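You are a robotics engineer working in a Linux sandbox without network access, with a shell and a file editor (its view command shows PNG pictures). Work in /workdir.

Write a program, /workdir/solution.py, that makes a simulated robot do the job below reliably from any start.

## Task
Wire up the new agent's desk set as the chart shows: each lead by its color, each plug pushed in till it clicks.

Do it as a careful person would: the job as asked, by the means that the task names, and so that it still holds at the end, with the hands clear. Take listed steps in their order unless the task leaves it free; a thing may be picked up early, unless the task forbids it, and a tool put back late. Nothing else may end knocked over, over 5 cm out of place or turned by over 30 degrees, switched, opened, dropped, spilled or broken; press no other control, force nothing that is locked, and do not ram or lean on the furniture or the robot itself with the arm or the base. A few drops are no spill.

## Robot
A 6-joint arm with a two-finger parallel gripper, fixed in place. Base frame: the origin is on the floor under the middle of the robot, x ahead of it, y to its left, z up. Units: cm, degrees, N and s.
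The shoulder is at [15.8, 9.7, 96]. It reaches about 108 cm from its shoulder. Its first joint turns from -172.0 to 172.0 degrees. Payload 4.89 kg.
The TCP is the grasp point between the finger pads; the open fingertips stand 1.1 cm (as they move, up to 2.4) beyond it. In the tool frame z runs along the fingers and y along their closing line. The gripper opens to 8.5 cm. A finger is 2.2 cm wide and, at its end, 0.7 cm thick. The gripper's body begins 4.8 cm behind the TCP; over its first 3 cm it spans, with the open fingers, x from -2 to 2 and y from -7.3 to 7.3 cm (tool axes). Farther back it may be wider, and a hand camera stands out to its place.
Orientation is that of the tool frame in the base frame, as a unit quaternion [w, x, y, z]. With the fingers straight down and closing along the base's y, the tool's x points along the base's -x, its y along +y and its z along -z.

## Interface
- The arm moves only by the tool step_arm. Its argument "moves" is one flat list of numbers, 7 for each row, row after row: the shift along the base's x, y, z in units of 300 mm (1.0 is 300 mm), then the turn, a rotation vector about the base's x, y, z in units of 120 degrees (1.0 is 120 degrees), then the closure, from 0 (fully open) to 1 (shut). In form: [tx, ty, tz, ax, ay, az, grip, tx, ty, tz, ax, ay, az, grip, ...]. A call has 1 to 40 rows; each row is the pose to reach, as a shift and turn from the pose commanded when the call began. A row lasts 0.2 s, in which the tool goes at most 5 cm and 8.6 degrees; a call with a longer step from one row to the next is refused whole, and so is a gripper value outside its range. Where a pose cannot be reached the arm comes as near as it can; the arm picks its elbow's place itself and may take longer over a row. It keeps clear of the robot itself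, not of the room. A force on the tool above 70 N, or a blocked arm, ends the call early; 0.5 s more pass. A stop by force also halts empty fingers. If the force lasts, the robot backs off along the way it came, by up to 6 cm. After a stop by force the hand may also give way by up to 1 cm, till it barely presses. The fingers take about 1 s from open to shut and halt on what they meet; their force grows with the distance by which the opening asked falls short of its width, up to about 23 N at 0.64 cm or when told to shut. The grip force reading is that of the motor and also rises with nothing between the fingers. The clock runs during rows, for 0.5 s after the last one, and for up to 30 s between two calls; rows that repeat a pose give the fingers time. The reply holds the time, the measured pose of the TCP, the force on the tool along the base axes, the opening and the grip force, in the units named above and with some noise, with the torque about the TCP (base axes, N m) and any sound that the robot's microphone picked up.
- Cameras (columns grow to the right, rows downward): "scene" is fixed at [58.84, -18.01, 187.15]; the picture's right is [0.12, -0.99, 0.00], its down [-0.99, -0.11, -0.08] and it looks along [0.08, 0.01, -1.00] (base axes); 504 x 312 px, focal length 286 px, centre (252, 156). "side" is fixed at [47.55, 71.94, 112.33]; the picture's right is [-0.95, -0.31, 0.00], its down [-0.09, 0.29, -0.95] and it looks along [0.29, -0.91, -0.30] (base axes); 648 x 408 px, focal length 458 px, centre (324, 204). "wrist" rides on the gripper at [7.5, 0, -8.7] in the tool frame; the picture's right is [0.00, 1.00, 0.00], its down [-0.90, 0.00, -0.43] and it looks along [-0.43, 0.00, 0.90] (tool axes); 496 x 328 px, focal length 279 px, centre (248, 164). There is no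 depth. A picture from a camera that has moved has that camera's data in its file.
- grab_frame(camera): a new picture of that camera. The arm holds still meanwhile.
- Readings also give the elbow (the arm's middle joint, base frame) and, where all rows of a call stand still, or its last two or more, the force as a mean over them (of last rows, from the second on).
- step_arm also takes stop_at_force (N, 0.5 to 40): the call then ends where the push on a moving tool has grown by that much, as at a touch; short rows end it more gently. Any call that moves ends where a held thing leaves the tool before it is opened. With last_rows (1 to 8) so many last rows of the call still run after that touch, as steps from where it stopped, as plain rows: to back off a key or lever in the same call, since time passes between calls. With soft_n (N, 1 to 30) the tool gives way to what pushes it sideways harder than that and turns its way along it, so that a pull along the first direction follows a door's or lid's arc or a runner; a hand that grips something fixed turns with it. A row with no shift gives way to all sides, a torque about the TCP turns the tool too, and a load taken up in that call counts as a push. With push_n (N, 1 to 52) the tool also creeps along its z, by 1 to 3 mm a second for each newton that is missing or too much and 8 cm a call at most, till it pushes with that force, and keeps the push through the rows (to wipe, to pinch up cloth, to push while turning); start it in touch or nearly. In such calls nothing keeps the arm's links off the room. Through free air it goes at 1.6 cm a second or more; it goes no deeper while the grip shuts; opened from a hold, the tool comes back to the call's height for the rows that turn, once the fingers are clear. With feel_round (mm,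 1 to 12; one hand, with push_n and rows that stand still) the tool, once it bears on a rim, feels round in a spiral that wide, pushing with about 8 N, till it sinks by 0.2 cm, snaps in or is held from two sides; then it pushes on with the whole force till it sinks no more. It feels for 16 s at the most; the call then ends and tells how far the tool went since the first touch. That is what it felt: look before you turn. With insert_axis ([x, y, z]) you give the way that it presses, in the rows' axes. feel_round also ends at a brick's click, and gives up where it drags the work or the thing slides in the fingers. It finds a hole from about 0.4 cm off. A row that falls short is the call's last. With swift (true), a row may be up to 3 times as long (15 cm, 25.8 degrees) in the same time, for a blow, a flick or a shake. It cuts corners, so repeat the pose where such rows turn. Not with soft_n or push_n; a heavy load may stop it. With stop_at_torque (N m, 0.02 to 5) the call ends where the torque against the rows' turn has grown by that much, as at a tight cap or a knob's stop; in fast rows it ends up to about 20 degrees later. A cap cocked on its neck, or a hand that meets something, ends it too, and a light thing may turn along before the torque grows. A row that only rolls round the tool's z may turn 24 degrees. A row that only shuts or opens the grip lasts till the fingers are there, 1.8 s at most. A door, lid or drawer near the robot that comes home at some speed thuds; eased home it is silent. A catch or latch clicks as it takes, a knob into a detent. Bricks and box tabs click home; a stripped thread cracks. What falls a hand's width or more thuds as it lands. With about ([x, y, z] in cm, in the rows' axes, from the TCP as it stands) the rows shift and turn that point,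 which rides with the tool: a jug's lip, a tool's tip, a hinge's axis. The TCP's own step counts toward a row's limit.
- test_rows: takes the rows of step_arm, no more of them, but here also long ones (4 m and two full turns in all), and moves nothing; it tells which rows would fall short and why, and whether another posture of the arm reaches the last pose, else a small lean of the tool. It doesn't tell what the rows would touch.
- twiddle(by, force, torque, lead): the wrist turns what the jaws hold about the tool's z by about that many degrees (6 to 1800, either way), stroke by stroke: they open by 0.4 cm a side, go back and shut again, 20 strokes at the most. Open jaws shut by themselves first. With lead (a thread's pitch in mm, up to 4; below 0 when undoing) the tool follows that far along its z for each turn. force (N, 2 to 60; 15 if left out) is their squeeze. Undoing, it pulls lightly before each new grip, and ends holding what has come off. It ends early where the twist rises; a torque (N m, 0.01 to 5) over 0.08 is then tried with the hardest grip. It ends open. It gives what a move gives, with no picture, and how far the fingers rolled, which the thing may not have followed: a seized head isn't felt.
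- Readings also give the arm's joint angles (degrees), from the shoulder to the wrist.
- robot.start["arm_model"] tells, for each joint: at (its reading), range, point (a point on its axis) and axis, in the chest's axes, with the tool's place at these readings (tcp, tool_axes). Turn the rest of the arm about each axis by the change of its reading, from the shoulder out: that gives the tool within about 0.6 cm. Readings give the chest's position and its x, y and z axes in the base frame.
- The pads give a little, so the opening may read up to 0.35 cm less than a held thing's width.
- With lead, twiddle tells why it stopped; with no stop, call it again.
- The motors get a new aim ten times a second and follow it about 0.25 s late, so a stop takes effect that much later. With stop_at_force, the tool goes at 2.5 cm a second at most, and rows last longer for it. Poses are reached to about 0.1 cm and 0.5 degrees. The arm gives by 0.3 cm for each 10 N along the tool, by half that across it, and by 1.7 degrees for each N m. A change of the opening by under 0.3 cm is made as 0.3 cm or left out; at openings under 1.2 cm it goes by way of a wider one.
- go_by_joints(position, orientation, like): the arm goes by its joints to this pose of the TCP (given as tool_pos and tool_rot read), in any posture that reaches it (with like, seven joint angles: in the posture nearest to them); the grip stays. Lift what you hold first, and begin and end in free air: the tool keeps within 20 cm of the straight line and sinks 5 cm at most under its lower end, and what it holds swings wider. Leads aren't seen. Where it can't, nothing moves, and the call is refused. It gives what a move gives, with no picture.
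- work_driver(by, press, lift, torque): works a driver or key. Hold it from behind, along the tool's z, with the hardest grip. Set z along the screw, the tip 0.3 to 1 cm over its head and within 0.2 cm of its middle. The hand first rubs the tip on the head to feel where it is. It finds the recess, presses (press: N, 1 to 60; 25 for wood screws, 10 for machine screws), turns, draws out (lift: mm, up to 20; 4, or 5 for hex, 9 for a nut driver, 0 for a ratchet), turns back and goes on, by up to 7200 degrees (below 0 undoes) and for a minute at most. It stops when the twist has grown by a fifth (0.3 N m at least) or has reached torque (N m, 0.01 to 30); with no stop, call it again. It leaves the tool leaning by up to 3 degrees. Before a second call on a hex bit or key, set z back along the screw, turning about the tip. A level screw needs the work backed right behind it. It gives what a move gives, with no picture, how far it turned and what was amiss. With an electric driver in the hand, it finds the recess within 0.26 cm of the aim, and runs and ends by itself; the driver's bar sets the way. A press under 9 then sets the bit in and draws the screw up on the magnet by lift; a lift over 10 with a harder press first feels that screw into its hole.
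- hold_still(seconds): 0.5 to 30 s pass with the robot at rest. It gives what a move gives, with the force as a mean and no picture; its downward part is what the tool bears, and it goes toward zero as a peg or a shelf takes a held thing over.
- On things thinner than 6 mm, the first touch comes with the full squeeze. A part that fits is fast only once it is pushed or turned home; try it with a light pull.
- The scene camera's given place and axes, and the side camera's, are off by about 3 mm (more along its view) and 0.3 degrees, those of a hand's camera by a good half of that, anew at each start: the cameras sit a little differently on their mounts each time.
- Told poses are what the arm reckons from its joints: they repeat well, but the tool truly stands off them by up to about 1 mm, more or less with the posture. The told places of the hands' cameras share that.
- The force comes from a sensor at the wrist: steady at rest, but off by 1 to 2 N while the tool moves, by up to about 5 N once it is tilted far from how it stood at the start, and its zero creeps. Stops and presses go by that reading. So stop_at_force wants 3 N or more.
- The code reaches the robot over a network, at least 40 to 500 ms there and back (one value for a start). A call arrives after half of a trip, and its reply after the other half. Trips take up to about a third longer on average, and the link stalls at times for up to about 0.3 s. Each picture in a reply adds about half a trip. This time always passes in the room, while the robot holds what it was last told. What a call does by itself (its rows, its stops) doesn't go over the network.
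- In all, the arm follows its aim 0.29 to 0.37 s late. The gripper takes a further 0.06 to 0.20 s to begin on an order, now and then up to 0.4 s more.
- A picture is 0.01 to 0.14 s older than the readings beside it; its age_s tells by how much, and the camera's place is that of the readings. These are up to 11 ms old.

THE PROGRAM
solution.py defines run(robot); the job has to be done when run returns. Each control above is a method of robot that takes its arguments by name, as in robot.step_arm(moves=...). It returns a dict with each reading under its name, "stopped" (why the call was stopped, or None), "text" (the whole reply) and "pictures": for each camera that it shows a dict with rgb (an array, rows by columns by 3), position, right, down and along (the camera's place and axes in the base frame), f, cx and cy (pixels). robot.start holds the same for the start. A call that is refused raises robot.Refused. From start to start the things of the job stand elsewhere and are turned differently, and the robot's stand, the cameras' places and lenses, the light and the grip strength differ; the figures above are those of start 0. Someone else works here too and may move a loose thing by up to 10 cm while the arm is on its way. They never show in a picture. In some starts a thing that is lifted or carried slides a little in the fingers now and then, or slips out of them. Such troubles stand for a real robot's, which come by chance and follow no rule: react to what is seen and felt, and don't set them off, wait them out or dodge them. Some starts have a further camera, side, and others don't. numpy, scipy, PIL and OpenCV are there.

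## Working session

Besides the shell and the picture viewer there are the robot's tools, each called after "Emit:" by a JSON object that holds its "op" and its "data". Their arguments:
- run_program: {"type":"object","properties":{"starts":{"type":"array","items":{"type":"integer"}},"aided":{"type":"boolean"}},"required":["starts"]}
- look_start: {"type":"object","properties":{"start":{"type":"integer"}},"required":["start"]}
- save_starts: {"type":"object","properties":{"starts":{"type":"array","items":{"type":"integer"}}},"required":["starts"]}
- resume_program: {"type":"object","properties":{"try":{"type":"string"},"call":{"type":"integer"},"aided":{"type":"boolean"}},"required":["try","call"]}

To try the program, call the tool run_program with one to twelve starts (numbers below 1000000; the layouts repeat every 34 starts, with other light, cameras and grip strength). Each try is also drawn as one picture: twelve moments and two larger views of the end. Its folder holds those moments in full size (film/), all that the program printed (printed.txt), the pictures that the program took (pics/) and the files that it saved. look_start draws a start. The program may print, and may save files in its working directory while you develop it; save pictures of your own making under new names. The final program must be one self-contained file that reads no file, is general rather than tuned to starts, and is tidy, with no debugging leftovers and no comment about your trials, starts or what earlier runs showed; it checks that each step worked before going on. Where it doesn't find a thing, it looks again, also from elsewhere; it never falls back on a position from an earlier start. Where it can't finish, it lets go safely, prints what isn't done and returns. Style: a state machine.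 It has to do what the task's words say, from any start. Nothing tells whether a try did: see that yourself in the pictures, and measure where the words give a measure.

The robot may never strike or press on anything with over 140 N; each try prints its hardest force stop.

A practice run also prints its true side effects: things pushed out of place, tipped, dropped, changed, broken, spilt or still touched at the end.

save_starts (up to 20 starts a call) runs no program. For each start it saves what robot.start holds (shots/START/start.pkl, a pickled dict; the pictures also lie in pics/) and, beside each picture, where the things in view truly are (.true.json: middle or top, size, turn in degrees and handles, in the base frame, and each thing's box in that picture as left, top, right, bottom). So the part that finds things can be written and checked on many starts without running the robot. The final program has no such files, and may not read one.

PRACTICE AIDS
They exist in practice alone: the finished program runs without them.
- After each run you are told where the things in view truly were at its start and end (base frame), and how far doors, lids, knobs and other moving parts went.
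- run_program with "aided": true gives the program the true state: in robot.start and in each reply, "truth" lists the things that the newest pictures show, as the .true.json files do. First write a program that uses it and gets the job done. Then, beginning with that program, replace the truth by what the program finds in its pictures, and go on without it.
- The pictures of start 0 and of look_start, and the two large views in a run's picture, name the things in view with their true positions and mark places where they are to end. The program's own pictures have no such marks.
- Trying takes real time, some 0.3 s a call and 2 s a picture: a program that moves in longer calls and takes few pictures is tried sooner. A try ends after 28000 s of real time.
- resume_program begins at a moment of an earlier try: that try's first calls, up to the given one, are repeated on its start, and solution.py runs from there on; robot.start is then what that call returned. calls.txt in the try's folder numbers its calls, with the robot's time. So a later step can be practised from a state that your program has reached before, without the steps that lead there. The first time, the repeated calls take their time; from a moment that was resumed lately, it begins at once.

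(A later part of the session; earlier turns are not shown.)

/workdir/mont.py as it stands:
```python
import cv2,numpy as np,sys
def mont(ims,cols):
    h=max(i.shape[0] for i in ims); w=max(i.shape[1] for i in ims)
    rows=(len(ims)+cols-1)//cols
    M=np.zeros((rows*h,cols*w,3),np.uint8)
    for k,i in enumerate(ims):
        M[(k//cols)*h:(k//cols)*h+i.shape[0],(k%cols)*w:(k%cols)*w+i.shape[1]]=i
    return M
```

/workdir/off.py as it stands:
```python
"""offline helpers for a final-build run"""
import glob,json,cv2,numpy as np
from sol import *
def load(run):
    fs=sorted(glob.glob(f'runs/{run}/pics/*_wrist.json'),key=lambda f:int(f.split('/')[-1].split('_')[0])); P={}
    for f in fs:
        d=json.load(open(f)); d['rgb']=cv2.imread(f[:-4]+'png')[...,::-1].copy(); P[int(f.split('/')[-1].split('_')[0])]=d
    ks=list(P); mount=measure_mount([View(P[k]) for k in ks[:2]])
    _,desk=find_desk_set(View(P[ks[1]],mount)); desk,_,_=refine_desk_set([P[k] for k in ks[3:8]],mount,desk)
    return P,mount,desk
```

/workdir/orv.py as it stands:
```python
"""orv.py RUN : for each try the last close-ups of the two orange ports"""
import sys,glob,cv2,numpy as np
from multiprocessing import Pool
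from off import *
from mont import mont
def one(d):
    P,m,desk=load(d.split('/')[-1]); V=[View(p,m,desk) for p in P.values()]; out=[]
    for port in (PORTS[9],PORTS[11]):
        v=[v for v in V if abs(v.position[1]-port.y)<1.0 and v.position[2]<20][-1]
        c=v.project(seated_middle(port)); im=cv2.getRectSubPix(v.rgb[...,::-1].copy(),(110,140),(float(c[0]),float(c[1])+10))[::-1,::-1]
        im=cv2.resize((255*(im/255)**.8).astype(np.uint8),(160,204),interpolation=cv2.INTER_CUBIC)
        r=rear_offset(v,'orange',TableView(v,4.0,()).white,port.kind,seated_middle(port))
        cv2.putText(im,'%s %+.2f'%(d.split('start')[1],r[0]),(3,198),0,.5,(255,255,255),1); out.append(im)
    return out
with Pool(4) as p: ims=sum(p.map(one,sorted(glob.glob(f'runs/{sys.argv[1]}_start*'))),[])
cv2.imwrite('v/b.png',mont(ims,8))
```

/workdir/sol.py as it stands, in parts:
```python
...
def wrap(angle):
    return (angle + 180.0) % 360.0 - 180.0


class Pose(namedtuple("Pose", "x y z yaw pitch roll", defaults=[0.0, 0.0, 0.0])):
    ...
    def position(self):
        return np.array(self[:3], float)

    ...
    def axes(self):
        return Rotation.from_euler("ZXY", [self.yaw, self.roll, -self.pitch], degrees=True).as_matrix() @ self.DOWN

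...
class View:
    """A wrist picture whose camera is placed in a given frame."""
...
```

View /workdir/v/a.png

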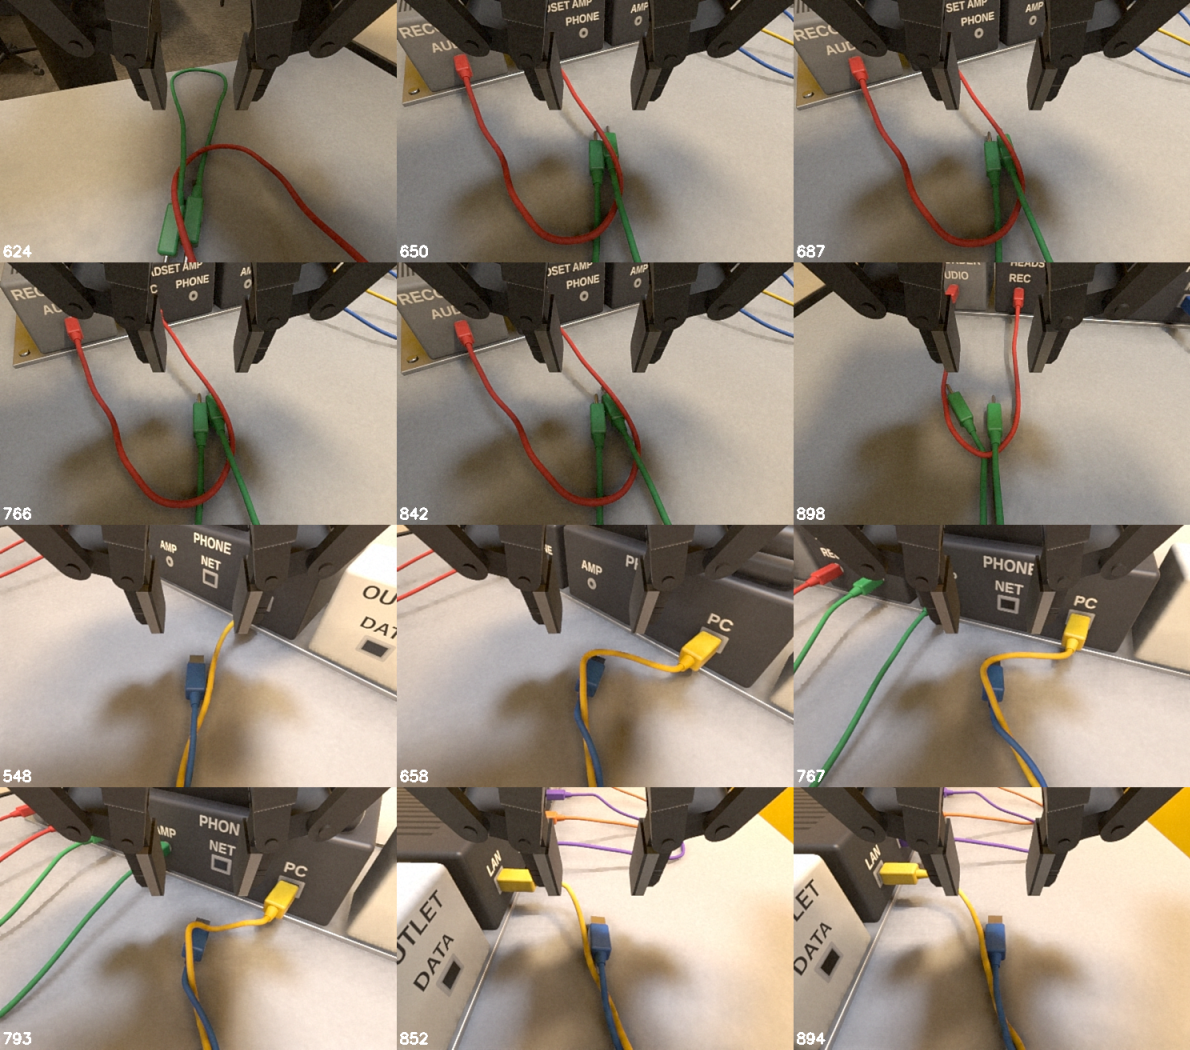

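Emit:
{"op": "run_program", "data": {"starts": [323973,214134,350416,661791,625515,989112,619601,735610,199875,145442,536239,889160]}}

```text
start 323973: the program ran to its end; ended at 1493 s after 781 calls; force stops 1, the hardest at 70 N; side effects: none; picture: runs/042_start323973/film.png
truly, at the start (base frame, cm): red lead middle [61.6, 1.3, 74.4]; red plug middle [73.7, 3.8, 74.5], turned -92.0 degrees; red plug middle [71.9, -2.0, 74.5], turned -91.0 degrees; green lead middle [50.8, 8.8, 74.3]; green plug middle [62.4, 8.7, 74.5], turned -105.0 degrees; green plug middle [60.8, 3.0, 74.6], turned -108.0 degrees; blue lead middle [62.0, -19.8, 74.3]; blue plug middle [73.3, -22.5, 74.6], turned -119.0 degrees; blue plug middle [70.4, -27.8, 74.6], turned -119.0 degrees; yellow lead middle [57.1, -4.9, 74.4]; yellow plug middle [67.8, -5.8, 74.7], turned -115.0 degrees; yellow plug middle [67.3, -11.7, 74.6], turned -112.0 degrees; purple lead middle [60.6, -57.0, 74.3]; purple plug middle [68.1, -48.4, 74.5], turned -56.0 degrees; purple plug middle [71.4, -53.3, 74.5], turned -56.0 degrees; orange lead middle [54.8, -42.5, 74.3]
truly, at the end (base frame, cm): red lead middle [65.0, 16.5, 75.7]; red plug middle [75.3, 21.5, 77.3], turned -90.0 degrees; red plug middle [75.3, 13.7, 77.3], turned -90.0 degrees; green lead middle [64.3, 4.5, 75.7]; green plug middle [75.3, 8.3, 77.3], turned -90.0 degrees; green plug middle [75.3, 0.5, 77.3], turned -90.0 degrees; blue lead middle [64.7, -13.1, 75.7]; blue plug middle [75.3, -5.5, 77.3], turned -89.0 degrees; blue plug middle [75.3, -20.5, 77.3], turned -90.0 degrees; yellow lead middle [65.1, -20.0, 75.8]; yellow plug middle [75.3, -11.5, 77.3], turned -90.0 degrees; yellow plug middle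 [75.3, -29.0, 77.3], turned -91.0 degrees; purple lead middle [64.6, -42.0, 75.9]; purple plug middle [75.1, -35.0, 77.3], turned -90.0 degrees; purple plug middle [75.1, -48.8, 77.3], turned -90.0 degrees; orange lead middle [64.8, -49.1, 75.8]
The plug in the outlet DATA port is not surely home; pressing it again.
The plug in the outlet DATA port is not surely home; pressing it again.
The grip on the yellow lead did not hold; trying anew.
The grip on the yellow lead did not hold; trying anew.
The grip on the yellow lead did not hold; trying anew.
The grip on the yellow lead did not hold; trying anew.
The plug in the phone AMP port is not surely home; pressing it again.
The grip on the yellow lead did not hold; trying anew.
The grip on the yellow lead did not hold; trying anew.
The plug in the headset amp REC port is not surely home; pressing it again.
The plug in the phone PC port is not surely home; pressing it again.
All twelve plugs have clicked home.

start 214134: the program ran to its end; ended at 1312 s after 793 calls; force stops 0; side effects: none; picture: runs/042_start214134/film.png
truly, at the start (base frame, cm): red lead middle [62.1, 2.9, 74.3]; red plug middle [73.7, 3.1, 74.5], turned -104.0 degrees; red plug middle [72.3, -2.7, 74.5], turned -104.0 degrees; green lead middle [63.2, 22.9, 74.3]; green plug middle [74.4, 20.0, 74.5], turned -119.0 degrees; green plug middle [71.5, 14.8, 74.5], turned -119.0 degrees; blue lead middle [54.9, -29.0, 74.3]; blue plug middle [65.1, -23.6, 74.7], turned -77.0 degrees; blue plug middle [66.5, -29.4, 74.6], turned -77.0 degrees; yellow lead middle [65.6, -23.9, 74.3]; yellow plug middle [72.9, -14.9, 74.6], turned -54.0 degrees; yellow plug middle [76.4, -19.7, 74.6], turned -54.0 degrees; purple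 lead middle [55.4, -58.6, 74.3]; purple plug middle [63.3, -50.5, 74.5], turned -60.0 degrees; purple plug middle [66.3, -55.7, 74.5], turned -60.0 degrees; orange lead middle [60.4, -36.9, 74.3]
truly, at the end (base frame, cm): red lead middle [69.4, 13.2, 75.7]; red plug middle [80.3, 16.5, 77.3], turned -90.0 degrees; red plug middle [80.3, 8.7, 77.3], turned -90.0 degrees; green lead middle [69.3, -0.3, 75.8]; green plug middle [80.3, 3.3, 77.3], turned -90.0 degrees; green plug middle [80.3, -4.5, 77.3], turned -90.0 degrees; blue lead middle [70.0, -17.5, 75.8]; blue plug middle [80.3, -10.5, 77.3], turned -90.0 degrees; blue plug middle [80.3, -25.5, 77.3], turned -90.0 degrees; yellow lead middle [70.2, -25.6, 75.7]; yellow plug middle [80.3, -16.5, 77.3], turned -90.0 degrees; yellow plug middle [80.3, -34.0, 77.3], turned -90.0 degrees; purple lead middle [70.0, -47.4, 75.8]; purple plug middle [80.1, -40.0, 77.3], turned -90.0 degrees; purple plug middle [80.1, -53.8, 77.3], turned -90.0 degrees; orange lead middle [69.8, -54.3, 75.5]
The plug in the computer USB 1 port is not surely home; pressing it again.
The purple lead has slipped out of the fingers; looking for it.
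The plug in the computer USB 2 port is not surely home; pressing it again.
The plug in the reader USB port is not surely home; pressing it again.
All twelve plugs have clicked home.

start 350416: the program ran to its end; ended at 873 s after 475 calls; force stops 0; side effects: none; picture: runs/042_start350416/film.png
truly, at the start (base frame, cm): red lead middle [55.3, -11.7, 74.3]; red plug middle [66.0, -7.4, 74.5], turned -83.0 degrees; red plug middle [66.7, -13.4, 74.5], turned -83.0 degrees; green lead middle [45.8, 2.9, 74.3]; green plug middle [57.1, 0.3, 74.5], turned -118.0 degrees; green plug middle [54.3, -5.0, 74.5], turned -118.0 degrees; blue lead middle [55.0, -42.1, 74.3]; blue plug middle [65.5, -37.4, 74.6], turned -81.0 degrees; blue plug middle [66.5, -43.3, 74.6], turned -81.0 degrees; yellow lead middle [56.4, -26.9, 74.3]; yellow plug middle [64.8, -18.9, 74.6], turned -61.0 degrees; yellow plug middle [67.7, -24.2, 74.6], turned -61.0 degrees; purple lead middle [56.0, -66.9, 74.3]; purple plug middle [67.3, -66.3, 74.5], turned -102.0 degrees; purple plug middle [66.1, -72.1, 74.5], turned -102.0 degrees; orange lead middle [53.1, -52.0, 74.3]
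truly, at the end (base frame, cm): red lead middle [59.3, 2.5, 75.8]; red plug middle [70.3, 6.5, 77.3], turned -90.0 degrees; red plug middle [70.3, -1.3, 77.3], turned -90.0 degrees; green lead middle [59.6, -12.0, 75.7]; green plug middle [70.3, -6.7, 77.3], turned -90.0 degrees; green plug middle [70.3, -14.5, 77.3], turned -90.0 degrees; blue lead middle [59.7, -27.9, 75.8]; blue plug middle [70.3, -20.5, 77.3], turned -90.0 degrees; blue plug middle [70.3, -35.5, 77.3], turned -90.0 degrees; yellow lead middle [60.0, -35.3, 75.7]; yellow plug middle [70.3, -26.5, 77.3], turned -90.0 degrees; yellow plug middle [70.3, -44.0, 77.3], turned -90.0 degrees; purple lead middle [59.6, -56.8, 75.8]; purple plug middle [70.1, -50.0, 77.3], turned -90.0 degrees; purple plug middle [70.1, -63.8, 77.3], turned -90.0 degrees; orange lead middle [59.8, -64.1, 75.9]
All twelve plugs have clicked home.

start 661791: the program ran to its end; ended at 816 s after 516 calls; force stops 0; side effects: none; picture: runs/042_start661791/film.png
truly, at the start (base frame, cm): red lead middle [61.7, 1.3, 74.3]; red plug middle [73.7, 1.8, 74.5], turned -130.0 degrees; red plug middle [69.9, -2.8, 74.5], turned -130.0 degrees; green lead middle [54.5, 6.4, 74.3]; green plug middle [65.3, 10.7, 74.5], turned -83.0 degrees; green plug middle [66.0, 4.8, 74.5], turned -83.0 degrees; blue lead middle [52.3, -41.1, 74.3]; blue plug middle [61.2, -33.7, 74.6], turned -66.0 degrees; blue plug middle [63.7, -39.2, 74.6], turned -66.0 degrees; yellow lead middle [53.0, -19.3, 74.3]; yellow plug middle [64.6, -19.3, 74.6], turned -105.0 degrees; yellow plug middle [63.0, -25.1, 74.6], turned -105.0 degrees; purple lead middle [61.7, -56.7, 74.3]; purple plug middle [73.4, -55.2, 74.5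], turned -121.0 degrees; purple plug middle [70.4, -60.4, 74.5], turned -121.0 degrees; orange lead middle [54.6, -52.4, 74.3]
truly, at the end (base frame, cm): red lead middle [65.9, 3.3, 75.7]; red plug middle [75.4, 11.5, 77.3], turned -90.0 degrees; red plug middle [75.3, 3.7, 77.3], turned -90.0 degrees; green lead middle [64.3, -5.7, 75.8]; green plug middle [75.3, -1.7, 77.3], turned -90.0 degrees; green plug middle [75.3, -9.5, 77.3], turned -90.0 degrees; blue lead middle [64.7, -23.0, 75.7]; blue plug middle [75.3, -15.5, 77.3], turned -90.0 degrees; blue plug middle [75.3, -30.5, 77.3], turned -90.0 degrees; yellow lead middle [64.9, -30.3, 75.8]; yellow plug middle [75.3, -21.6, 77.3], turned -90.0 degrees; yellow plug middle [75.3, -39.0, 77.3], turned -90.0 degrees; purple lead middle [65.1, -54.2, 75.7]; purple plug middle [75.1, -45.0, 77.3], turned -90.0 degrees; purple plug middle [75.1, -58.9, 77.3], turned -90.0 degrees; orange lead middle [64.8, -59.2, 75.9]
All twelve plugs have clicked home.

start 625515: the program ran to its end; ended at 723 s after 458 calls; force stops 0; side effects: none; picture: runs/042_start625515/film.png
truly, at the start (base frame, cm): red lead middle [51.1, -14.1, 74.3]; red plug middle [61.3, -8.5, 74.5], turned -76.0 degrees; red plug middle [62.8, -14.3, 74.5], turned -76.0 degrees; green lead middle [61.5, 2.1, 74.3]; green plug middle [72.9, 4.5, 74.5], turned -93.0 degrees; green plug middle [72.5, -1.5, 74.5], turned -93.0 degrees; blue lead middle [56.2, -31.7, 74.3]; blue plug middle [67.5, -29.3, 74.6], turned -93.0 degrees; blue plug middle [67.2, -35.3, 74.6], turned -93.0 degrees; yellow lead middle [61.5, -19.7, 74.3]; yellow plug middle [72.1, -15.1, 74.6], turned -82.0 degrees; yellow plug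 middle [72.9, -21.1, 74.6], turned -82.0 degrees; purple lead middle [56.5, -69.7, 74.3]; purple plug middle [63.4, -60.7, 74.5], turned -53.0 degrees; purple plug middle [67.0, -65.5, 74.5], turned -53.0 degrees; orange lead middle [56.7, -45.7, 74.3]
truly, at the end (base frame, cm): red lead middle [64.3, 7.7, 75.8]; red plug middle [75.4, 11.5, 77.3], turned -90.0 degrees; red plug middle [75.3, 3.7, 77.3], turned -90.0 degrees; green lead middle [64.3, -5.6, 75.8]; green plug middle [75.3, -1.7, 77.3], turned -90.0 degrees; green plug middle [75.3, -9.5, 77.3], turned -90.0 degrees; blue lead middle [64.7, -23.0, 75.8]; blue plug middle [75.3, -15.6, 77.3], turned -90.0 degrees; blue plug middle [75.3, -30.5, 77.3], turned -90.0 degrees; yellow lead middle [65.0, -30.3, 75.7]; yellow plug middle [75.3, -21.6, 77.3], turned -90.0 degrees; yellow plug middle [75.3, -39.0, 77.3], turned -90.0 degrees; purple lead middle [64.6, -51.9, 75.8]; purple plug middle [75.1, -45.0, 77.3], turned -90.0 degrees; purple plug middle [75.1, -58.9, 77.3], turned -90.0 degrees; orange lead middle [64.8, -59.2, 75.8]
All twelve plugs have clicked home.

start 989112: the program ran to its end; ended at 940 s after 487 calls; force stops 0; side effects: none; picture: runs/042_start989112/film.png
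truly, at the start (base frame, cm): red lead middle [62.3, 7.8, 74.3]; red plug middle [73.3, 11.4, 74.5], turned -87.0 degrees; red plug middle [73.6, 5.4, 74.5], turned -87.0 degrees; green lead middle [59.8, 19.8, 74.3]; green plug middle [68.4, 27.6, 74.5], turned -63.0 degrees; green plug middle [71.2, 22.3, 74.5], turned -63.0 degrees; blue lead middle [56.9, -19.9, 74.4]; blue plug middle [67.7, -15.8, 74.6], turned -84.0 degrees; blue plug middle [68.3, -21.7, 74.7], turned -85.0 degrees; yellow lead middle [67.1, -23.4, 74.3]; yellow plug middle [75.7, -15.6, 74.6], turned -63.0 degrees; yellow plug middle [78.4, -21.0, 74.6], turned -63.0 degrees; purple lead middle [53.8, -37.6, 74.3]; purple plug middle [64.8, -40.2, 74.5], turned -119.0 degrees; purple plug middle [61.9, -45.5, 74.5], turned -119.0 degrees; orange lead middle [66.1, -38.2, 74.3]
truly, at the end (base frame, cm): red lead middle [69.3, 22.5, 75.8]; red plug middle [80.3, 26.5, 77.3], turned -90.0 degrees; red plug middle [80.3, 18.7, 77.3], turned -90.0 degrees; green lead middle [69.4, 8.8, 75.8]; green plug middle [80.3, 13.3, 77.3], turned -90.0 degrees; green plug middle [80.3, 5.5, 77.3], turned -90.0 degrees; blue lead middle [69.7, -8.0, 75.7]; blue plug middle [80.3, -0.5, 77.3], turned -90.0 degrees; blue plug middle [80.3, -15.5, 77.3], turned -90.0 degrees; yellow lead middle [69.9, -15.2, 75.8]; yellow plug middle [80.3, -6.5, 77.3], turned -90.0 degrees; yellow plug middle [80.3, -24.0, 77.3], turned -90.0 degrees; purple lead middle [69.8, -36.5, 75.7]; purple plug middle [80.1, -30.0, 77.3], turned -90.0 degrees; purple plug middle [80.1, -43.8, 77.3], turned -90.0 degrees; orange lead middle [69.8, -44.1, 75.8]
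All twelve plugs have clicked home.

start 619601: the program ran to its end; ended at 848 s after 532 calls; force stops 0; side effects: none; picture: runs/042_start619601/film.png
truly, at the start (base frame, cm): red lead middle [56.2, -14.7, 74.3]; red plug middle [67.0, -10.2, 74.5], turned -82.0 degrees; red plug middle [67.7, -16.2, 74.5], turned -82.0 degrees; green lead middle [41.1, 3.8, 74.2]; green plug middle [52.6, 5.4, 74.5], turned -97.0 degrees; green plug middle [51.8, -0.6, 74.5], turned -97.0 degrees; blue lead middle [44.5, -31.3, 74.3]; blue plug middle [56.0, -29.9, 74.6], turned -98.0 degrees; blue plug middle [55.1, -35.8, 74.6], turned -98.0 degrees; yellow lead middle [52.5, -25.6, 74.3]; yellow plug middle [62.6, -21.7, 74.6], turned -74.0 degrees; yellow plug middle [64.3, -27.5, 74.6], turned -74.0 degrees; purple lead middle [41.6, -53.7, 74.2]; purple plug middle [52.3, -49.7, 74.5], turned -85.0 degrees; purple plug middle [52.8, -55.6, 74.5], turned -85.0 degrees; orange lead middle [54.7, -57.5, 74.4]
truly, at the end (base frame, cm): red lead middle [59.6, 7.7, 75.5]; red plug middle [70.3, 11.5, 77.3], turned -90.0 degrees; red plug middle [70.3, 3.7, 77.3], turned -90.0 degrees; green lead middle [59.4, -6.2, 75.7]; green plug middle [70.3, -1.7, 77.3], turned -90.0 degrees; green plug middle [70.3, -9.5, 77.3], turned -90.0 degrees; blue lead middle [59.7, -22.9, 75.8]; blue plug middle [70.3, -15.5, 77.3], turned -90.0 degrees; blue plug middle [70.3, -30.5, 77.3], turned -90.0 degrees; yellow lead middle [60.1, -29.3, 75.7]; yellow plug middle [70.3, -21.5, 77.3], turned -90.0 degrees; yellow plug middle [70.3, -39.0, 77.3], turned -90.0 degrees; purple lead middle [59.7, -51.4, 75.8]; purple plug middle [70.1, -45.0, 77.3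], turned -90.0 degrees; purple plug middle [70.1, -58.8, 77.3], turned -90.0 degrees; orange lead middle [59.8, -59.1, 75.7]
The plug in the light USB port is not surely home; pressing it again.
The plug in the reader USB port is not surely home; pressing it again.
All twelve plugs have clicked home.

start 735610: the program ran to its end; ended at 939 s after 554 calls; force stops 0; side effects: none; picture: runs/042_start735610/film.png
truly, at the start (base frame, cm): red lead middle [52.9, -17.2, 74.3]; red plug middle [63.6, -12.7, 74.5], turned -82.0 degrees; red plug middle [64.4, -18.7, 74.5], turned -82.0 degrees; green lead middle [54.6, 13.8, 74.3]; green plug middle [65.7, 10.5, 74.5], turned -121.0 degrees; green plug middle [62.6, 5.4, 74.5], turned -121.0 degrees; blue lead middle [44.8, -40.4, 74.3]; blue plug middle [55.4, -35.7, 74.6], turned -81.0 degrees; blue plug middle [56.3, -41.6, 74.6], turned -81.0 degrees; yellow lead middle [56.0, -31.7, 74.3]; yellow plug middle [66.7, -28.2, 74.6], turned -82.0 degrees; yellow plug middle [67.5, -34.1, 74.6], turned -82.0 degrees; purple lead middle [43.7, -56.6, 74.3]; purple plug middle [54.7, -54.0, 74.5], turned -92.0 degrees; purple plug middle [54.5, -60.0, 74.5], turned -92.0 degrees; orange lead middle [55.9, -56.5, 74.4]
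truly, at the end (base frame, cm): red lead middle [59.3, 2.7, 75.8]; red plug middle [70.4, 6.5, 77.3], turned -90.0 degrees; red plug middle [70.3, -1.3, 77.3], turned -90.0 degrees; green lead middle [59.3, -10.6, 75.8]; green plug middle [70.3, -6.7, 77.3], turned -90.0 degrees; green plug middle [70.3, -14.5, 77.3], turned -90.0 degrees; blue lead middle [59.7, -28.0, 75.8]; blue plug middle [70.3, -20.5, 77.3], turned -90.0 degrees; blue plug middle [70.3, -35.5, 77.3], turned -90.0 degrees; yellow lead middle [60.0, -34.9, 75.7]; yellow plug middle [70.3, -26.6, 77.3], turned -90.0 degrees; yellow plug middle [70.3, -44.0, 77.3], turned -90.0 degrees; purple lead middle [59.6, -56.9, 75.7]; purple plug middle [70.1, -50.1, 77.3], turned -90.0 degrees; purple plug middle [70.1, -63.8, 77.3], turned -90.0 degrees; orange lead middle [60.7, -61.6, 75.7]
All twelve plugs have clicked home.

start 199875: the program ran to its end; ended at 684 s after 438 calls; force stops 0; side effects: none; picture: runs/042_start199875/film.png
truly, at the start (base frame, cm): red lead middle [65.9, -12.2, 74.3]; red plug middle [77.3, -10.0, 74.5], turned -94.0 degrees; red plug middle [76.9, -16.0, 74.5], turned -94.0 degrees; green lead middle [57.1, 0.6, 74.3]; green plug middle [68.6, 0.2, 74.5], turned -107.0 degrees; green plug middle [66.9, -5.6, 74.5], turned -107.0 degrees; blue lead middle [65.6, -42.2, 74.3]; blue plug middle [74.4, -34.8, 74.6], turned -65.0 degrees; blue plug middle [77.0, -40.2, 74.6], turned -65.0 degrees; yellow lead middle [65.0, -29.6, 74.3]; yellow plug middle [74.7, -23.3, 74.6], turned -72.0 degrees; yellow plug middle [76.5, -29.0, 74.6], turned -72.0 degrees; purple lead middle [52.7, -53.7, 74.3]; purple plug middle [64.1, -54.6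, 74.5], turned -110.0 degrees; purple plug middle [62.0, -60.2, 74.5], turned -110.0 degrees; orange lead middle [61.8, -52.3, 74.3]
truly, at the end (base frame, cm): red lead middle [69.3, 2.5, 75.8]; red plug middle [80.3, 6.5, 77.3], turned -90.0 degrees; red plug middle [80.3, -1.3, 77.3], turned -90.0 degrees; green lead middle [69.6, -12.1, 75.7]; green plug middle [80.3, -6.7, 77.3], turned -90.0 degrees; green plug middle [80.3, -14.5, 77.3], turned -90.0 degrees; blue lead middle [69.7, -28.0, 75.7]; blue plug middle [80.3, -20.5, 77.3], turned -90.0 degrees; blue plug middle [80.3, -35.5, 77.3], turned -90.0 degrees; yellow lead middle [69.9, -35.3, 75.8]; yellow plug middle [80.3, -26.5, 77.3], turned -90.0 degrees; yellow plug middle [80.3, -44.0, 77.3], turned -90.0 degrees; purple lead middle [69.6, -56.9, 75.8]; purple plug middle [80.1, -50.0, 77.3], turned -90.0 degrees; purple plug middle [80.1, -63.8, 77.3], turned -90.0 degrees; orange lead middle [69.9, -64.3, 75.6]
All twelve plugs have clicked home.

start 145442: the program ran to its end; ended at 975 s after 514 calls; force stops 0; side effects: none; picture: runs/042_start145442/film.png
truly, at the start (base frame, cm): red lead middle [64.4, 12.1, 74.3]; red plug middle [76.0, 13.0, 74.5], turned -101.0 degrees; red plug middle [74.9, 7.1, 74.5], turned -101.0 degrees; green lead middle [66.3, 31.4, 74.3]; green plug middle [77.3, 27.7, 74.5], turned -123.0 degrees; green plug middle [74.0, 22.7, 74.5], turned -123.0 degrees; blue lead middle [55.7, -20.9, 74.3]; blue plug middle [64.8, -13.8, 74.6], turned -67.0 degrees; blue plug middle [67.2, -19.4, 74.6], turned -67.0 degrees; yellow lead middle [63.9, -5.8, 74.3]; yellow plug middle [73.5, 0.7, 74.6], turned -71.0 degrees; yellow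 plug middle [75.4, -5.0, 74.6], turned -71.0 degrees; purple lead middle [60.7, -49.1, 74.3]; purple plug middle [72.1, -48.6, 74.5], turned -103.0 degrees; purple plug middle [70.7, -54.4, 74.5], turned -103.0 degrees; orange lead middle [65.2, -34.5, 74.3]
truly, at the end (base frame, cm): red lead middle [69.3, 22.9, 75.8]; red plug middle [80.3, 26.5, 77.3], turned -90.0 degrees; red plug middle [80.4, 18.7, 77.3], turned -90.0 degrees; green lead middle [69.3, 9.3, 75.8]; green plug middle [80.3, 13.3, 77.3], turned -90.0 degrees; green plug middle [80.3, 5.5, 77.3], turned -90.0 degrees; blue lead middle [69.7, -7.9, 75.8]; blue plug middle [80.3, -0.5, 77.3], turned -90.0 degrees; blue plug middle [80.3, -15.5, 77.3], turned -90.0 degrees; yellow lead middle [70.0, -15.3, 75.7]; yellow plug middle [80.3, -6.5, 77.3], turned -90.0 degrees; yellow plug middle [80.3, -24.0, 77.3], turned -90.0 degrees; purple lead middle [69.6, -36.9, 75.8]; purple plug middle [80.1, -30.0, 77.3], turned -90.0 degrees; purple plug middle [80.1, -43.8, 77.3], turned -90.0 degrees; orange lead middle [69.8, -44.2, 75.8]
All twelve plugs have clicked home.

start 536239: the program ran to its end; ended at 849 s after 498 calls; force stops 0; side effects: none; picture: runs/042_start536239/film.png
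truly, at the start (base frame, cm): red lead middle [58.7, -13.9, 74.3]; red plug middle [68.4, -8.0, 74.5], turned -74.0 degrees; red plug middle [70.4, -13.7, 74.5], turned -81.0 degrees; green lead middle [48.3, -3.8, 74.3]; green plug middle [59.1, 0.3, 74.5], turned -84.0 degrees; green plug middle [59.8, -5.6, 74.5], turned -84.0 degrees; blue lead middle [47.9, -31.8, 74.3]; blue plug middle [58.6, -27.4, 74.6], turned -80.0 degrees; blue plug middle [59.3, -33.2, 74.6], turned -84.0 degrees; yellow lead middle [54.3, -24.6, 74.3]; yellow plug middle [64.2, -21.1, 74.6], turned -87.0 degrees; yellow plug middle [66.5, -26.9, 74.6], turned -97.0 degrees; purple lead middle [51.8, -65.2, 74.3]; purple plug middle [63.1, -64.3, 74.5], turned -101.0 degrees; purple plug middle [62.0, -70.2, 74.5], turned -101.0 degrees; orange lead middle [57.4, -39.7, 74.3]
truly, at the end (base frame, cm): red lead middle [64.3, 2.5, 75.8]; red plug middle [75.3, 6.5, 77.3], turned -90.0 degrees; red plug middle [75.3, -1.3, 77.3], turned -90.0 degrees; green lead middle [64.5, -11.8, 75.7]; green plug middle [75.3, -6.7, 77.3], turned -90.0 degrees; green plug middle [75.3, -14.5, 77.3], turned -90.0 degrees; blue lead middle [64.8, -27.3, 75.8]; blue plug middle [75.3, -20.5, 77.3], turned -90.0 degrees; blue plug middle [75.3, -35.5, 77.3], turned -90.0 degrees; yellow lead middle [65.0, -35.1, 75.7]; yellow plug middle [75.3, -26.5, 77.3], turned -90.0 degrees; yellow plug middle [75.3, -44.0, 77.3], turned -90.0 degrees; purple lead middle [64.6, -56.9, 75.8]; purple plug middle [75.1, -50.0, 77.3], turned -90.0 degrees; purple plug middle [75.1, -63.8, 77.3], turned -90.0 degrees; orange lead middle [64.8, -64.1, 75.8]
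The plug in the computer USB 2 port is not surely home; pressing it again.
All twelve plugs have clicked home.

start 889160: the program ran to its end; ended at 914 s after 582 calls; force stops 0; side effects: none; picture: runs/042_start889160/film.png
truly, at the start (base frame, cm): red lead middle [63.7, -6.8, 74.3]; red plug middle [73.5, -0.6, 74.5], turned -73.0 degrees; red plug middle [75.3, -6.3, 74.5], turned -73.0 degrees; green lead middle [60.0, 7.5, 74.3]; green plug middle [71.2, 10.5, 74.5], turned -90.0 degrees; green plug middle [71.1, 4.5, 74.5], turned -90.0 degrees; blue lead middle [66.0, -31.6, 74.3]; blue plug middle [77.3, -34.2, 74.6], turned -118.0 degrees; blue plug middle [74.5, -39.5, 74.6], turned -118.0 degrees; yellow lead middle [60.1, -19.0, 74.3]; yellow plug middle [71.3, -16.2, 74.6], turned -91.0 degrees; yellow plug middle [71.2, -22.2, 74.6], turned -91.0 degrees; purple lead middle [64.5, -62.4, 74.3]; purple plug middle [74.6, -58.9, 74.5], turned -89.0 degrees; purple plug middle [76.2, -64.7, 74.5], turned -93.0 degrees; orange lead middle [56.5, -51.4, 74.3]
truly, at the end (base frame, cm): red lead middle [69.3, 7.5, 75.7]; red plug middle [80.3, 11.5, 77.3], turned -90.0 degrees; red plug middle [80.3, 3.7, 77.3], turned -90.0 degrees; green lead middle [69.5, -5.9, 75.8]; green plug middle [80.3, -1.7, 77.3], turned -90.0 degrees; green plug middle [80.3, -9.5, 77.3], turned -90.0 degrees; blue lead middle [69.7, -22.9, 75.7]; blue plug middle [80.3, -15.5, 77.3], turned -90.0 degrees; blue plug middle [80.3, -30.5, 77.3], turned -90.0 degrees; yellow lead middle [69.9, -30.3, 75.8]; yellow plug middle [80.3, -21.5, 77.3], turned -90.0 degrees; yellow plug middle [80.3, -39.0, 77.3], turned -90.0 degrees; purple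 lead middle [69.6, -51.7, 75.6]; purple plug middle [80.1, -45.0, 77.3], turned -90.0 degrees; purple plug middle [80.1, -58.8, 77.2], turned -90.0 degrees; orange lead middle [76.3, -62.9, 76.5]
The plug in the computer USB 1 port is not surely home; pressing it again.
The plug in the light USB port is not surely home; pressing it again.
The plug in the reader USB port is not surely home; pressing it again.
The orange lead has slipped out of the fingers; looking for it.
All twelve plugs have clicked home.
```

```bash
cd /workdir && cp solution.py final_041.py && python orv.py 042
```

```text
(no output)
```

View /workdir/v/b.png

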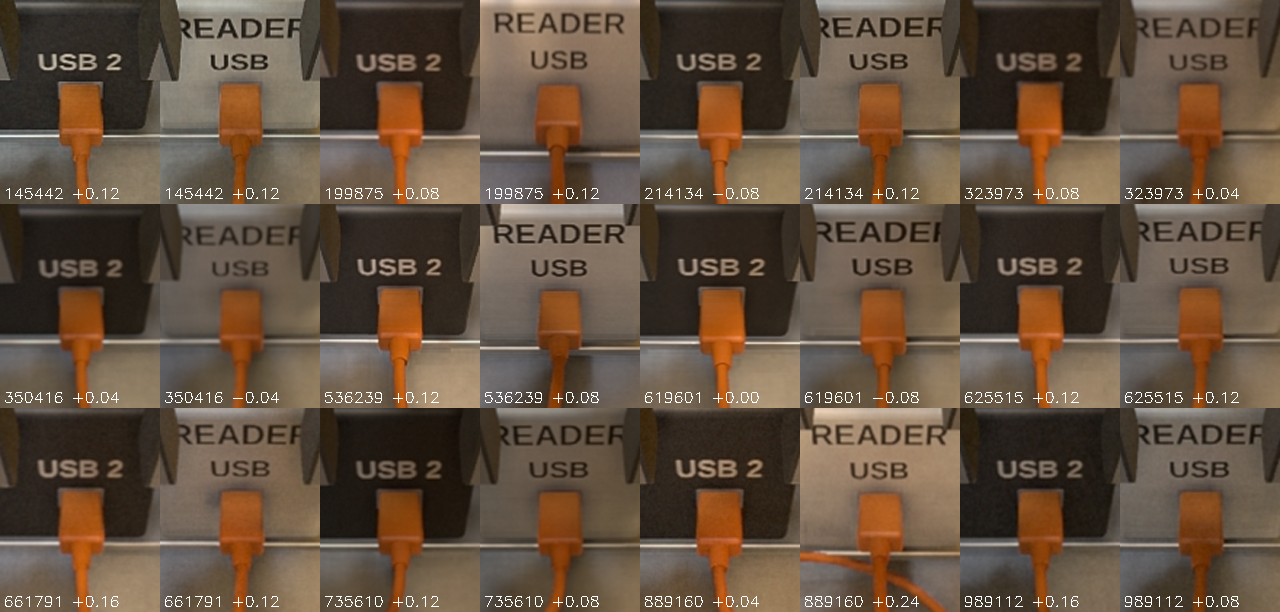

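```bash
cd /workdir && grep -v 'step_arm$\|grab_frame$\|test_rows$' runs/042_start323973/calls.txt | cut -c1-200 | head -20; python - <<'E'
from off import *
for s in ('323973','214134','889160'):
    P,m,desk=load('042_start'+s); out=[]
    for k,p in P.items():
        v=View(p,m,desk); x,y,z=v.position
        if z<20 and k>30:
            yaw=np.degrees(np.arctan2(v.axes[0,0]*-1,v.axes[0,1]))
            c=v.position+v.axes[2]*(z-1)/-v.axes[2,2]
            out.append('%d(%.0f,%.0f,%s)'%(k,c[0],c[1],'P' if z<13 else '%.0f'%wrap(yaw+180)))
        elif out and out[-1]!='|': out.append('|')
    groups=' '.join(out).split('|')
    print(s,' | '.join(' '.join([w for i,w in enumerate(g.split()) if i==0 or 'P' in w]) for g in groups))
E
```

```text
323973 72(-1,-3,153) 89(-4,15,P) | 113(-5,-9,135) 129(-4,-0,P) | 195(-6,-27,-148) | 227(-11,-22,-158) 241(-4,-15,P) | 262(-6,-34,138) 276(-4,-28,P) | 296(-17,-19,-151) | 325(-16,-29,179) 340(-4,-37,P) | 359(-21,-16,-90) 372(-4,-21,P) | 402(-20,11,170) 416(-5,-9,P) | 431(-18,21,-99) | 457(-17,18,-135) | 483(-17,18,-133) | 506(-17,18,-134) | 535(-12,13,-146) | 558(-12,13,-147) | 581(-12,29,165) 594(-5,29,P) | 611(-20,14,113) 627(-4,21,P) | 654(-12,13,-146) | 677(-12,13,-147) | 702(-10,12,-164) 719(-4,9,P) | 741(-21,25,-103) 760(-5,42,P) | 774(-23,18,53) 788(-4,34,P)
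214134 91(-9,-18,167) 107(-4,-37,P) | 128(-8,-11,-120) 143(-4,-21,P) | 166(-22,-27,-161) 182(-4,-15,P) | 202(-18,-35,102) | 233(-18,-35,171) 247(-4,-28,P) | 279(-8,39,151) 293(-4,21,P) | 309(-6,45,-126) 323(-4,29,P) | 341(-18,30,174) 355(-4,42,P) | 373(-21,22,92) | 400(-13,21,132) 414(-5,34,P) | 426(-20,1,-171) | 449(-3,6,-153) | 472(-5,1,-174) 486(-4,-9,P) | 498(-9,10,-137) | 521(-11,10,-137) | 544(-13,10,-135) | 567(-15,9,-134) | 593(-17,9,-134) | 618(-19,8,-140) | 644(-21,8,-135) 661(-4,9,P) | 673(-18,10,-169) 687(-4,15,P) | 700(-19,-6,101) | 723(-23,-8,116) 736(-4,-0,P) | 766(-1,-21,163) | 788(-3,-16,-175) 802(-4,-15,P)
889160 72(-6,30,-163) 88(-4,42,P) | 111(-5,24,142) 126(-4,34,P) | 147(-19,35,180) 162(-4,21,P) | 182(-20,43,-95) | 213(-11,41,-139) 231(-4,29,P) | 264(-5,-28,-179) 279(-4,-14,P) | 296(-3,-35,145) 310(-4,-28,P) | 325(-20,-26,172) 340(-3,-37,P) | 356(-19,-15,-99) | 383(-4,-31,164) 397(-4,-21,P) | 422(-2,-5,152) 436(-4,15,P) | 451(-6,-10,130) 464(-4,0,P) | 477(-19,10,-176) 491(-4,-8,P) | 504(-20,16,-91) 518(-4,9,P) | 587(-18,-15,-175) 600(-3,-37,P)
```

```bash
cd /workdir && python - <<'E'
from off import *
P,m,desk=load('042_start323973')
calls=[l.split() for l in open('runs/042_start323973/calls.txt')]
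ks=list(P)[1:]; i=0; t0=0; line=[]
for c in calls:
    t=float(c[1]); d=t-t0; t0=t
    if c[3]=='step_arm': line.append('%.0f'%d)
    if c[3]=='grab_frame':
        v=View(P[ks[i]],m,desk)
        if v.position[2]<30 or len(line)>1: print(','.join(line),'[c%s p%d z%.1f]'%(c[0],ks[i],v.position[2]),end=' ')
        line=[]; i+=1
E
```

```text
4 [c7 p8 z15.7] 2 [c10 p12 z15.6] 2 [c13 p16 z15.7] 2 [c16 p19 z15.7] 2 [c19 p23 z15.6] 2,3,2,1,8,2,3 [c50 p60 z32.7] 3 [c59 p72 z14.2] 2 [c62 p76 z15.2] 2,2,2,3,2,2,12 [c72 p89 z10.7] 2,4,2,2,3,1,2,1,3 [c83 p102 z32.9] 3 [c92 p113 z14.1] 2 [c95 p116 z15.2] 2,2,2,3,2,2,8 [c105 p129 z11.5] 2,3,1,1,3,2,2,1,3,1,2,1,3,1,2,2,2,3,1,3,1,2,1,3,1,2,2,1,3,1,2 [c138 p167 z32.8] 4,3,3,1,8,2,3 [c154 p185 z32.7] 5 [c163 p195 z14.2] 2 [c166 p199 z15.2] 2,2,2,2,1,2,4,10,2,2,2,1,2 [c182 p217 z32.8] 4 [c191 p227 z14.1] 2 [c194 p230 z15.1] 2,2,2,3,2,2,11 [c204 p241 z11.6] 2,1,2,3,2,1,3,1,3 [c215 p252 z32.7] 5 [c224 p262 z14.2] 2 [c227 p265 z15.2] 2,2,2,3,2,2,7 [c237 p276 z11.7] 2,4,2,1,2,1,2 [c246 p286 z32.8] 4 [c255 p296 z14.1] 2 [c258 p299 z15.1] 2,2,2,2,1,2,3,9,2,3,2,1,2 [c274 p316 z32.7] 5 [c283 p325 z14.1] 2 [c286 p329 z15.1] 2,1,2,3,2,2,12 [c296 p340 z11.5] 2,3,3,1,3,1,3 [c305 p349 z32.8] 4 [c314 p359 z14.1] 2 [c317 p362 z15.2] 2,1,2,3,2,2,12 [c327 p372 z11.6] 2,3,2,1,3,1,3 [c336 p382 z32.7] 2,3,2,1,8,2,3 [c349 p396 z32.7] 2 [c355 p402 z14.2] 2 [c358 p405 z15.1] 2,1,2,3,2,2,16 [c368 p416 z11.4] 2,3,3,1,3,2,4 [c377 p425 z32.8] 4 [c383 p431 z14.1] 2 [c386 p434 z15.1] 2,2,2,2,1,2,3,10,2,3,2,1,2 [c402 p451 z32.8] 3 [c408 p457 z14.2] 2 [c411 p461 z15.1] 3 [c414 p464 z15.2] 2,2,2,3,2,2,2,1,3 [c427 p477 z32.8] 3 [c433 p483 z14.2] 2 [c436 p487 z15.1] 2 [c439 p490 z15.2] 2,2,2,2,2,2,3 [c449 p500 z32.7] 3 [c455 p506 z14.2] 2 [c458 p509 z15.2] 2 [c461 p512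 z15.2] 2,3,2,2,1,2,3,7,2,3,2,1,4 [c477 p529 z32.8] 3 [c483 p535 z14.2] 2 [c486 p538 z15.2] 2 [c489 p541 z15.3] 2,2,2,2,2,2,3 [c499 p552 z32.8] 3 [c505 p558 z14.2] 2 [c508 p561 z15.1] 2 [c511 p564 z15.1] 2,2,2,2,2,1,3 [c521 p574 z32.8] 2 [c527 p581 z14.1] 2 [c530 p584 z15.2] 2,1,2,3,2,2,10 [c540 p594 z11.6] 2,1,3,3,1,3,2,2 [c550 p605 z32.8] 3 [c556 p611 z14.0] 2 [c559 p614 z15.1] 2 [c562 p617 z15.1] 2,1,2,3,2,2,12 [c572 p627 z11.6] 2,4,2,1,3,1,2,1,2,2,2,3,1,3,1,3,1,2 [c592 p648 z32.9] 3 [c598 p654 z14.1] 2 [c601 p657 z15.1] 2 [c604 p660 z15.2] 2,2,2,2,2,1,2 [c614 p671 z32.7] 3 [c620 p677 z14.2] 2 [c623 p680 z15.1] 2 [c626 p683 z15.1] 2,1,2,3,2,2,2,1,3 [c639 p696 z32.9] 3 [c645 p702 z14.2] 2 [c648 p705 z15.2] 2 [c651 p708 z15.2] 2,1,2,3,2,2,9 [c661 p719 z11.4] 2,4,3,1,2,1,3 [c670 p728 z32.9] 3,3,2,1,10,2,3 [c680 p738 z32.7] 4 [c683 p741 z14.2] 2 [c686 p745 z15.2] 2,1,2,3,2,2,6,19,26,10 [c700 p760 z11.6] 2,4,3,1,2,1,2,1,3 [c711 p771 z32.9] 5 [c714 p774 z14.2] 2 [c717 p777 z15.2] 2,1,2,3,2,2,11,3 [c728 p788 z11.6] 2,3,3,1,3,2,2 [c736 p797 z15.0] 2,3,2,2,1,2,1,2,1,1 [c747 p808 z15.1] 2 [c749 p810 z15.1] 2 [c751 p812 z15.1] 2 [c753 p814 z14.8] 2 [c755 p816 z15.0] 2,3,2,2,1,3,1,2,2,1 [c766 p827 z15.0] 2 [c768 p829 z14.9] 2 [c770 p831 z14.9] 2 [c772 p833 z15.2] 2 [c774 p836 z15.0] 2 [c776 p838 z15.1] 2 [c778 p840 z15.2] 6 [c780 p842 z15.0] 
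```

```bash
cd /workdir && cat > solution.py <<'E'
def run(robot):
    print({k: robot.start.get(k) for k in ("time_s", "stopped", "tool_pos", "force")})
E
```

```text
(no output)
```

Emit:
{"op": "resume_program", "data": {"try": "042_start323973", "call": 521}}

```text
start 323973: the program ran to its end; ended at 969 s after 0 calls; force stops 0; side effects: none; picture: runs/043_start323973/film.png
truly, at the start (base frame, cm): red lead middle [61.6, 1.3, 74.4]; red plug middle [73.7, 3.8, 74.5], turned -92.0 degrees; red plug middle [71.9, -2.0, 74.5], turned -91.0 degrees; green lead middle [50.8, 8.8, 74.3]; green plug middle [62.4, 8.7, 74.5], turned -105.0 degrees; green plug middle [60.8, 3.0, 74.6], turned -108.0 degrees; blue lead middle [62.0, -19.8, 74.3]; blue plug middle [73.3, -22.5, 74.6], turned -119.0 degrees; blue plug middle [70.4, -27.8, 74.6], turned -119.0 degrees; yellow lead middle [57.1, -4.9, 74.4]; yellow plug middle [67.8, -5.8, 74.7], turned -115.0 degrees; yellow plug middle [67.3, -11.7, 74.6], turned -112.0 degrees; purple lead middle [60.6, -57.0, 74.3]; purple plug middle [68.1, -48.4, 74.5], turned -56.0 degrees; purple plug middle [71.4, -53.3, 74.5], turned -56.0 degrees; orange lead middle [54.8, -42.5, 74.3]
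truly, at the end (base frame, cm): red lead middle [55.7, -8.9, 74.7]; red plug middle [54.9, 3.2, 74.5], turned -15.0 degrees; red plug middle [65.4, -5.2, 74.8], turned -86.0 degrees; green lead middle [50.1, 7.3, 74.4]; green plug middle [62.4, 8.7, 74.5], turned -105.0 degrees; green plug middle [59.0, -0.8, 74.6], turned -105.0 degrees; blue lead middle [64.7, -13.6, 75.7]; blue plug middle [75.3, -5.5, 77.3], turned -89.0 degrees; blue plug middle [75.3, -20.5, 77.3], turned -90.0 degrees; yellow lead middle [60.3, -22.1, 75.1]; yellow plug middle [62.4, -8.3, 74.6], turned -57.0 degrees; yellow plug middle [75.3, -29.0, 77.3], turned -92.0 degrees; purple lead middle [64.6, -42.0, 75.9]; purple plug middle [75.1, -35.0, 77.3], turned -90.0 degrees; purple plug middle [75.1, -48.8, 77.3], turned -90.0 degrees; orange lead middle [64.8, -49.1, 75.8]
{'time_s': 968.4, 'stopped': None, 'tool_pos': [57.63, -18.57, 98.07], 'force': [1.7, -0.1, -0.1]}
```

Emit:
{"op": "resume_program", "data": {"try": "042_start323973", "call": 781}}

```text
start 323973: the program ran to its end; ended at 1493 s after 0 calls; force stops 1, the hardest at 70 N; side effects: none; picture: runs/044_start323973/film.png
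truly, at the start (base frame, cm): red lead middle [61.6, 1.3, 74.4]; red plug middle [73.7, 3.8, 74.5], turned -92.0 degrees; red plug middle [71.9, -2.0, 74.5], turned -91.0 degrees; green lead middle [50.8, 8.8, 74.3]; green plug middle [62.4, 8.7, 74.5], turned -105.0 degrees; green plug middle [60.8, 3.0, 74.6], turned -108.0 degrees; blue lead middle [62.0, -19.8, 74.3]; blue plug middle [73.3, -22.5, 74.6], turned -119.0 degrees; blue plug middle [70.4, -27.8, 74.6], turned -119.0 degrees; yellow lead middle [57.1, -4.9, 74.4]; yellow plug middle [67.8, -5.8, 74.7], turned -115.0 degrees; yellow plug middle [67.3, -11.7, 74.6], turned -112.0 degrees; purple lead middle [60.6, -57.0, 74.3]; purple plug middle [68.1, -48.4, 74.5], turned -56.0 degrees; purple plug middle [71.4, -53.3, 74.5], turned -56.0 degrees; orange lead middle [54.8, -42.5, 74.3]
truly, at the end (base frame, cm): red lead middle [65.0, 16.6, 75.6]; red plug middle [75.3, 21.5, 77.3], turned -90.0 degrees; red plug middle [75.3, 13.7, 77.3], turned -90.0 degrees; green lead middle [64.3, 4.5, 75.7]; green plug middle [75.3, 8.3, 77.3], turned -90.0 degrees; green plug middle [75.3, 0.5, 77.3], turned -90.0 degrees; blue lead middle [64.7, -13.1, 75.7]; blue plug middle [75.3, -5.5, 77.3], turned -89.0 degrees; blue plug middle [75.3, -20.5, 77.3], turned -90.0 degrees; yellow lead middle [65.1, -20.0, 75.8]; yellow plug middle [75.3, -11.5, 77.3], turned -90.0 degrees; yellow plug middle [75.3, -29.0, 77.3], turned -91.0 degrees; purple lead middle [64.6, -42.0, 75.9]; purple plug middle [75.1, -35.0, 77.3], turned -90.0 degrees; purple plug middle [75.1, -48.8, 77.3], turned -90.0 degrees; orange lead middle [64.8, -49.1, 75.8]
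{'time_s': 1492.3, 'stopped': None, 'tool_pos': [51.78, -20.48, 104.15], 'force': [1.4, 0.1, 0.0]}
```

Emit:
{"op": "resume_program", "data": {"try": "042_start323973", "call": 680}}

```text
start 323973: the program ran to its end; ended at 1255 s after 0 calls; force stops 1, the hardest at 70 N; side effects: none; picture: runs/045_start323973/film.png
truly, at the start (base frame, cm): red lead middle [61.6, 1.3, 74.4]; red plug middle [73.7, 3.8, 74.5], turned -92.0 degrees; red plug middle [71.9, -2.0, 74.5], turned -91.0 degrees; green lead middle [50.8, 8.8, 74.3]; green plug middle [62.4, 8.7, 74.5], turned -105.0 degrees; green plug middle [60.8, 3.0, 74.6], turned -108.0 degrees; blue lead middle [62.0, -19.8, 74.3]; blue plug middle [73.3, -22.5, 74.6], turned -119.0 degrees; blue plug middle [70.4, -27.8, 74.6], turned -119.0 degrees; yellow lead middle [57.1, -4.9, 74.4]; yellow plug middle [67.8, -5.8, 74.7], turned -115.0 degrees; yellow plug middle [67.3, -11.7, 74.6], turned -112.0 degrees; purple lead middle [60.6, -57.0, 74.3]; purple plug middle [68.1, -48.4, 74.5], turned -56.0 degrees; purple plug middle [71.4, -53.3, 74.5], turned -56.0 degrees; orange lead middle [54.8, -42.5, 74.3]
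truly, at the end (base frame, cm): red lead middle [55.8, -8.9, 74.4]; red plug middle [54.9, 3.0, 74.5], turned -12.0 degrees; red plug middle [66.1, -4.2, 74.6], turned -78.0 degrees; green lead middle [64.3, 4.5, 75.7]; green plug middle [75.3, 8.3, 77.3], turned -90.0 degrees; green plug middle [75.3, 0.5, 77.3], turned -90.0 degrees; blue lead middle [64.6, -13.1, 75.9]; blue plug middle [75.3, -5.6, 77.3], turned -89.0 degrees; blue plug middle [75.3, -20.5, 77.3], turned -90.0 degrees; yellow lead middle [65.1, -20.0, 75.8]; yellow plug middle [75.3, -11.5, 77.3], turned -90.0 degrees; yellow plug middle [75.3, -29.0, 77.3], turned -91.0 degrees; purple lead middle [64.6, -42.0, 75.9]; purple plug middle [75.1, -35.0, 77.3], turned -90.0 degrees; purple plug middle [75.1, -48.8, 77.3], turned -90.0 degrees; orange lead middle [64.8, -49.1, 75.8]
{'time_s': 1254.4, 'stopped': None, 'tool_pos': [57.7, 9.47, 98.02], 'force': [1.4, -0.3, 0.0]}
```

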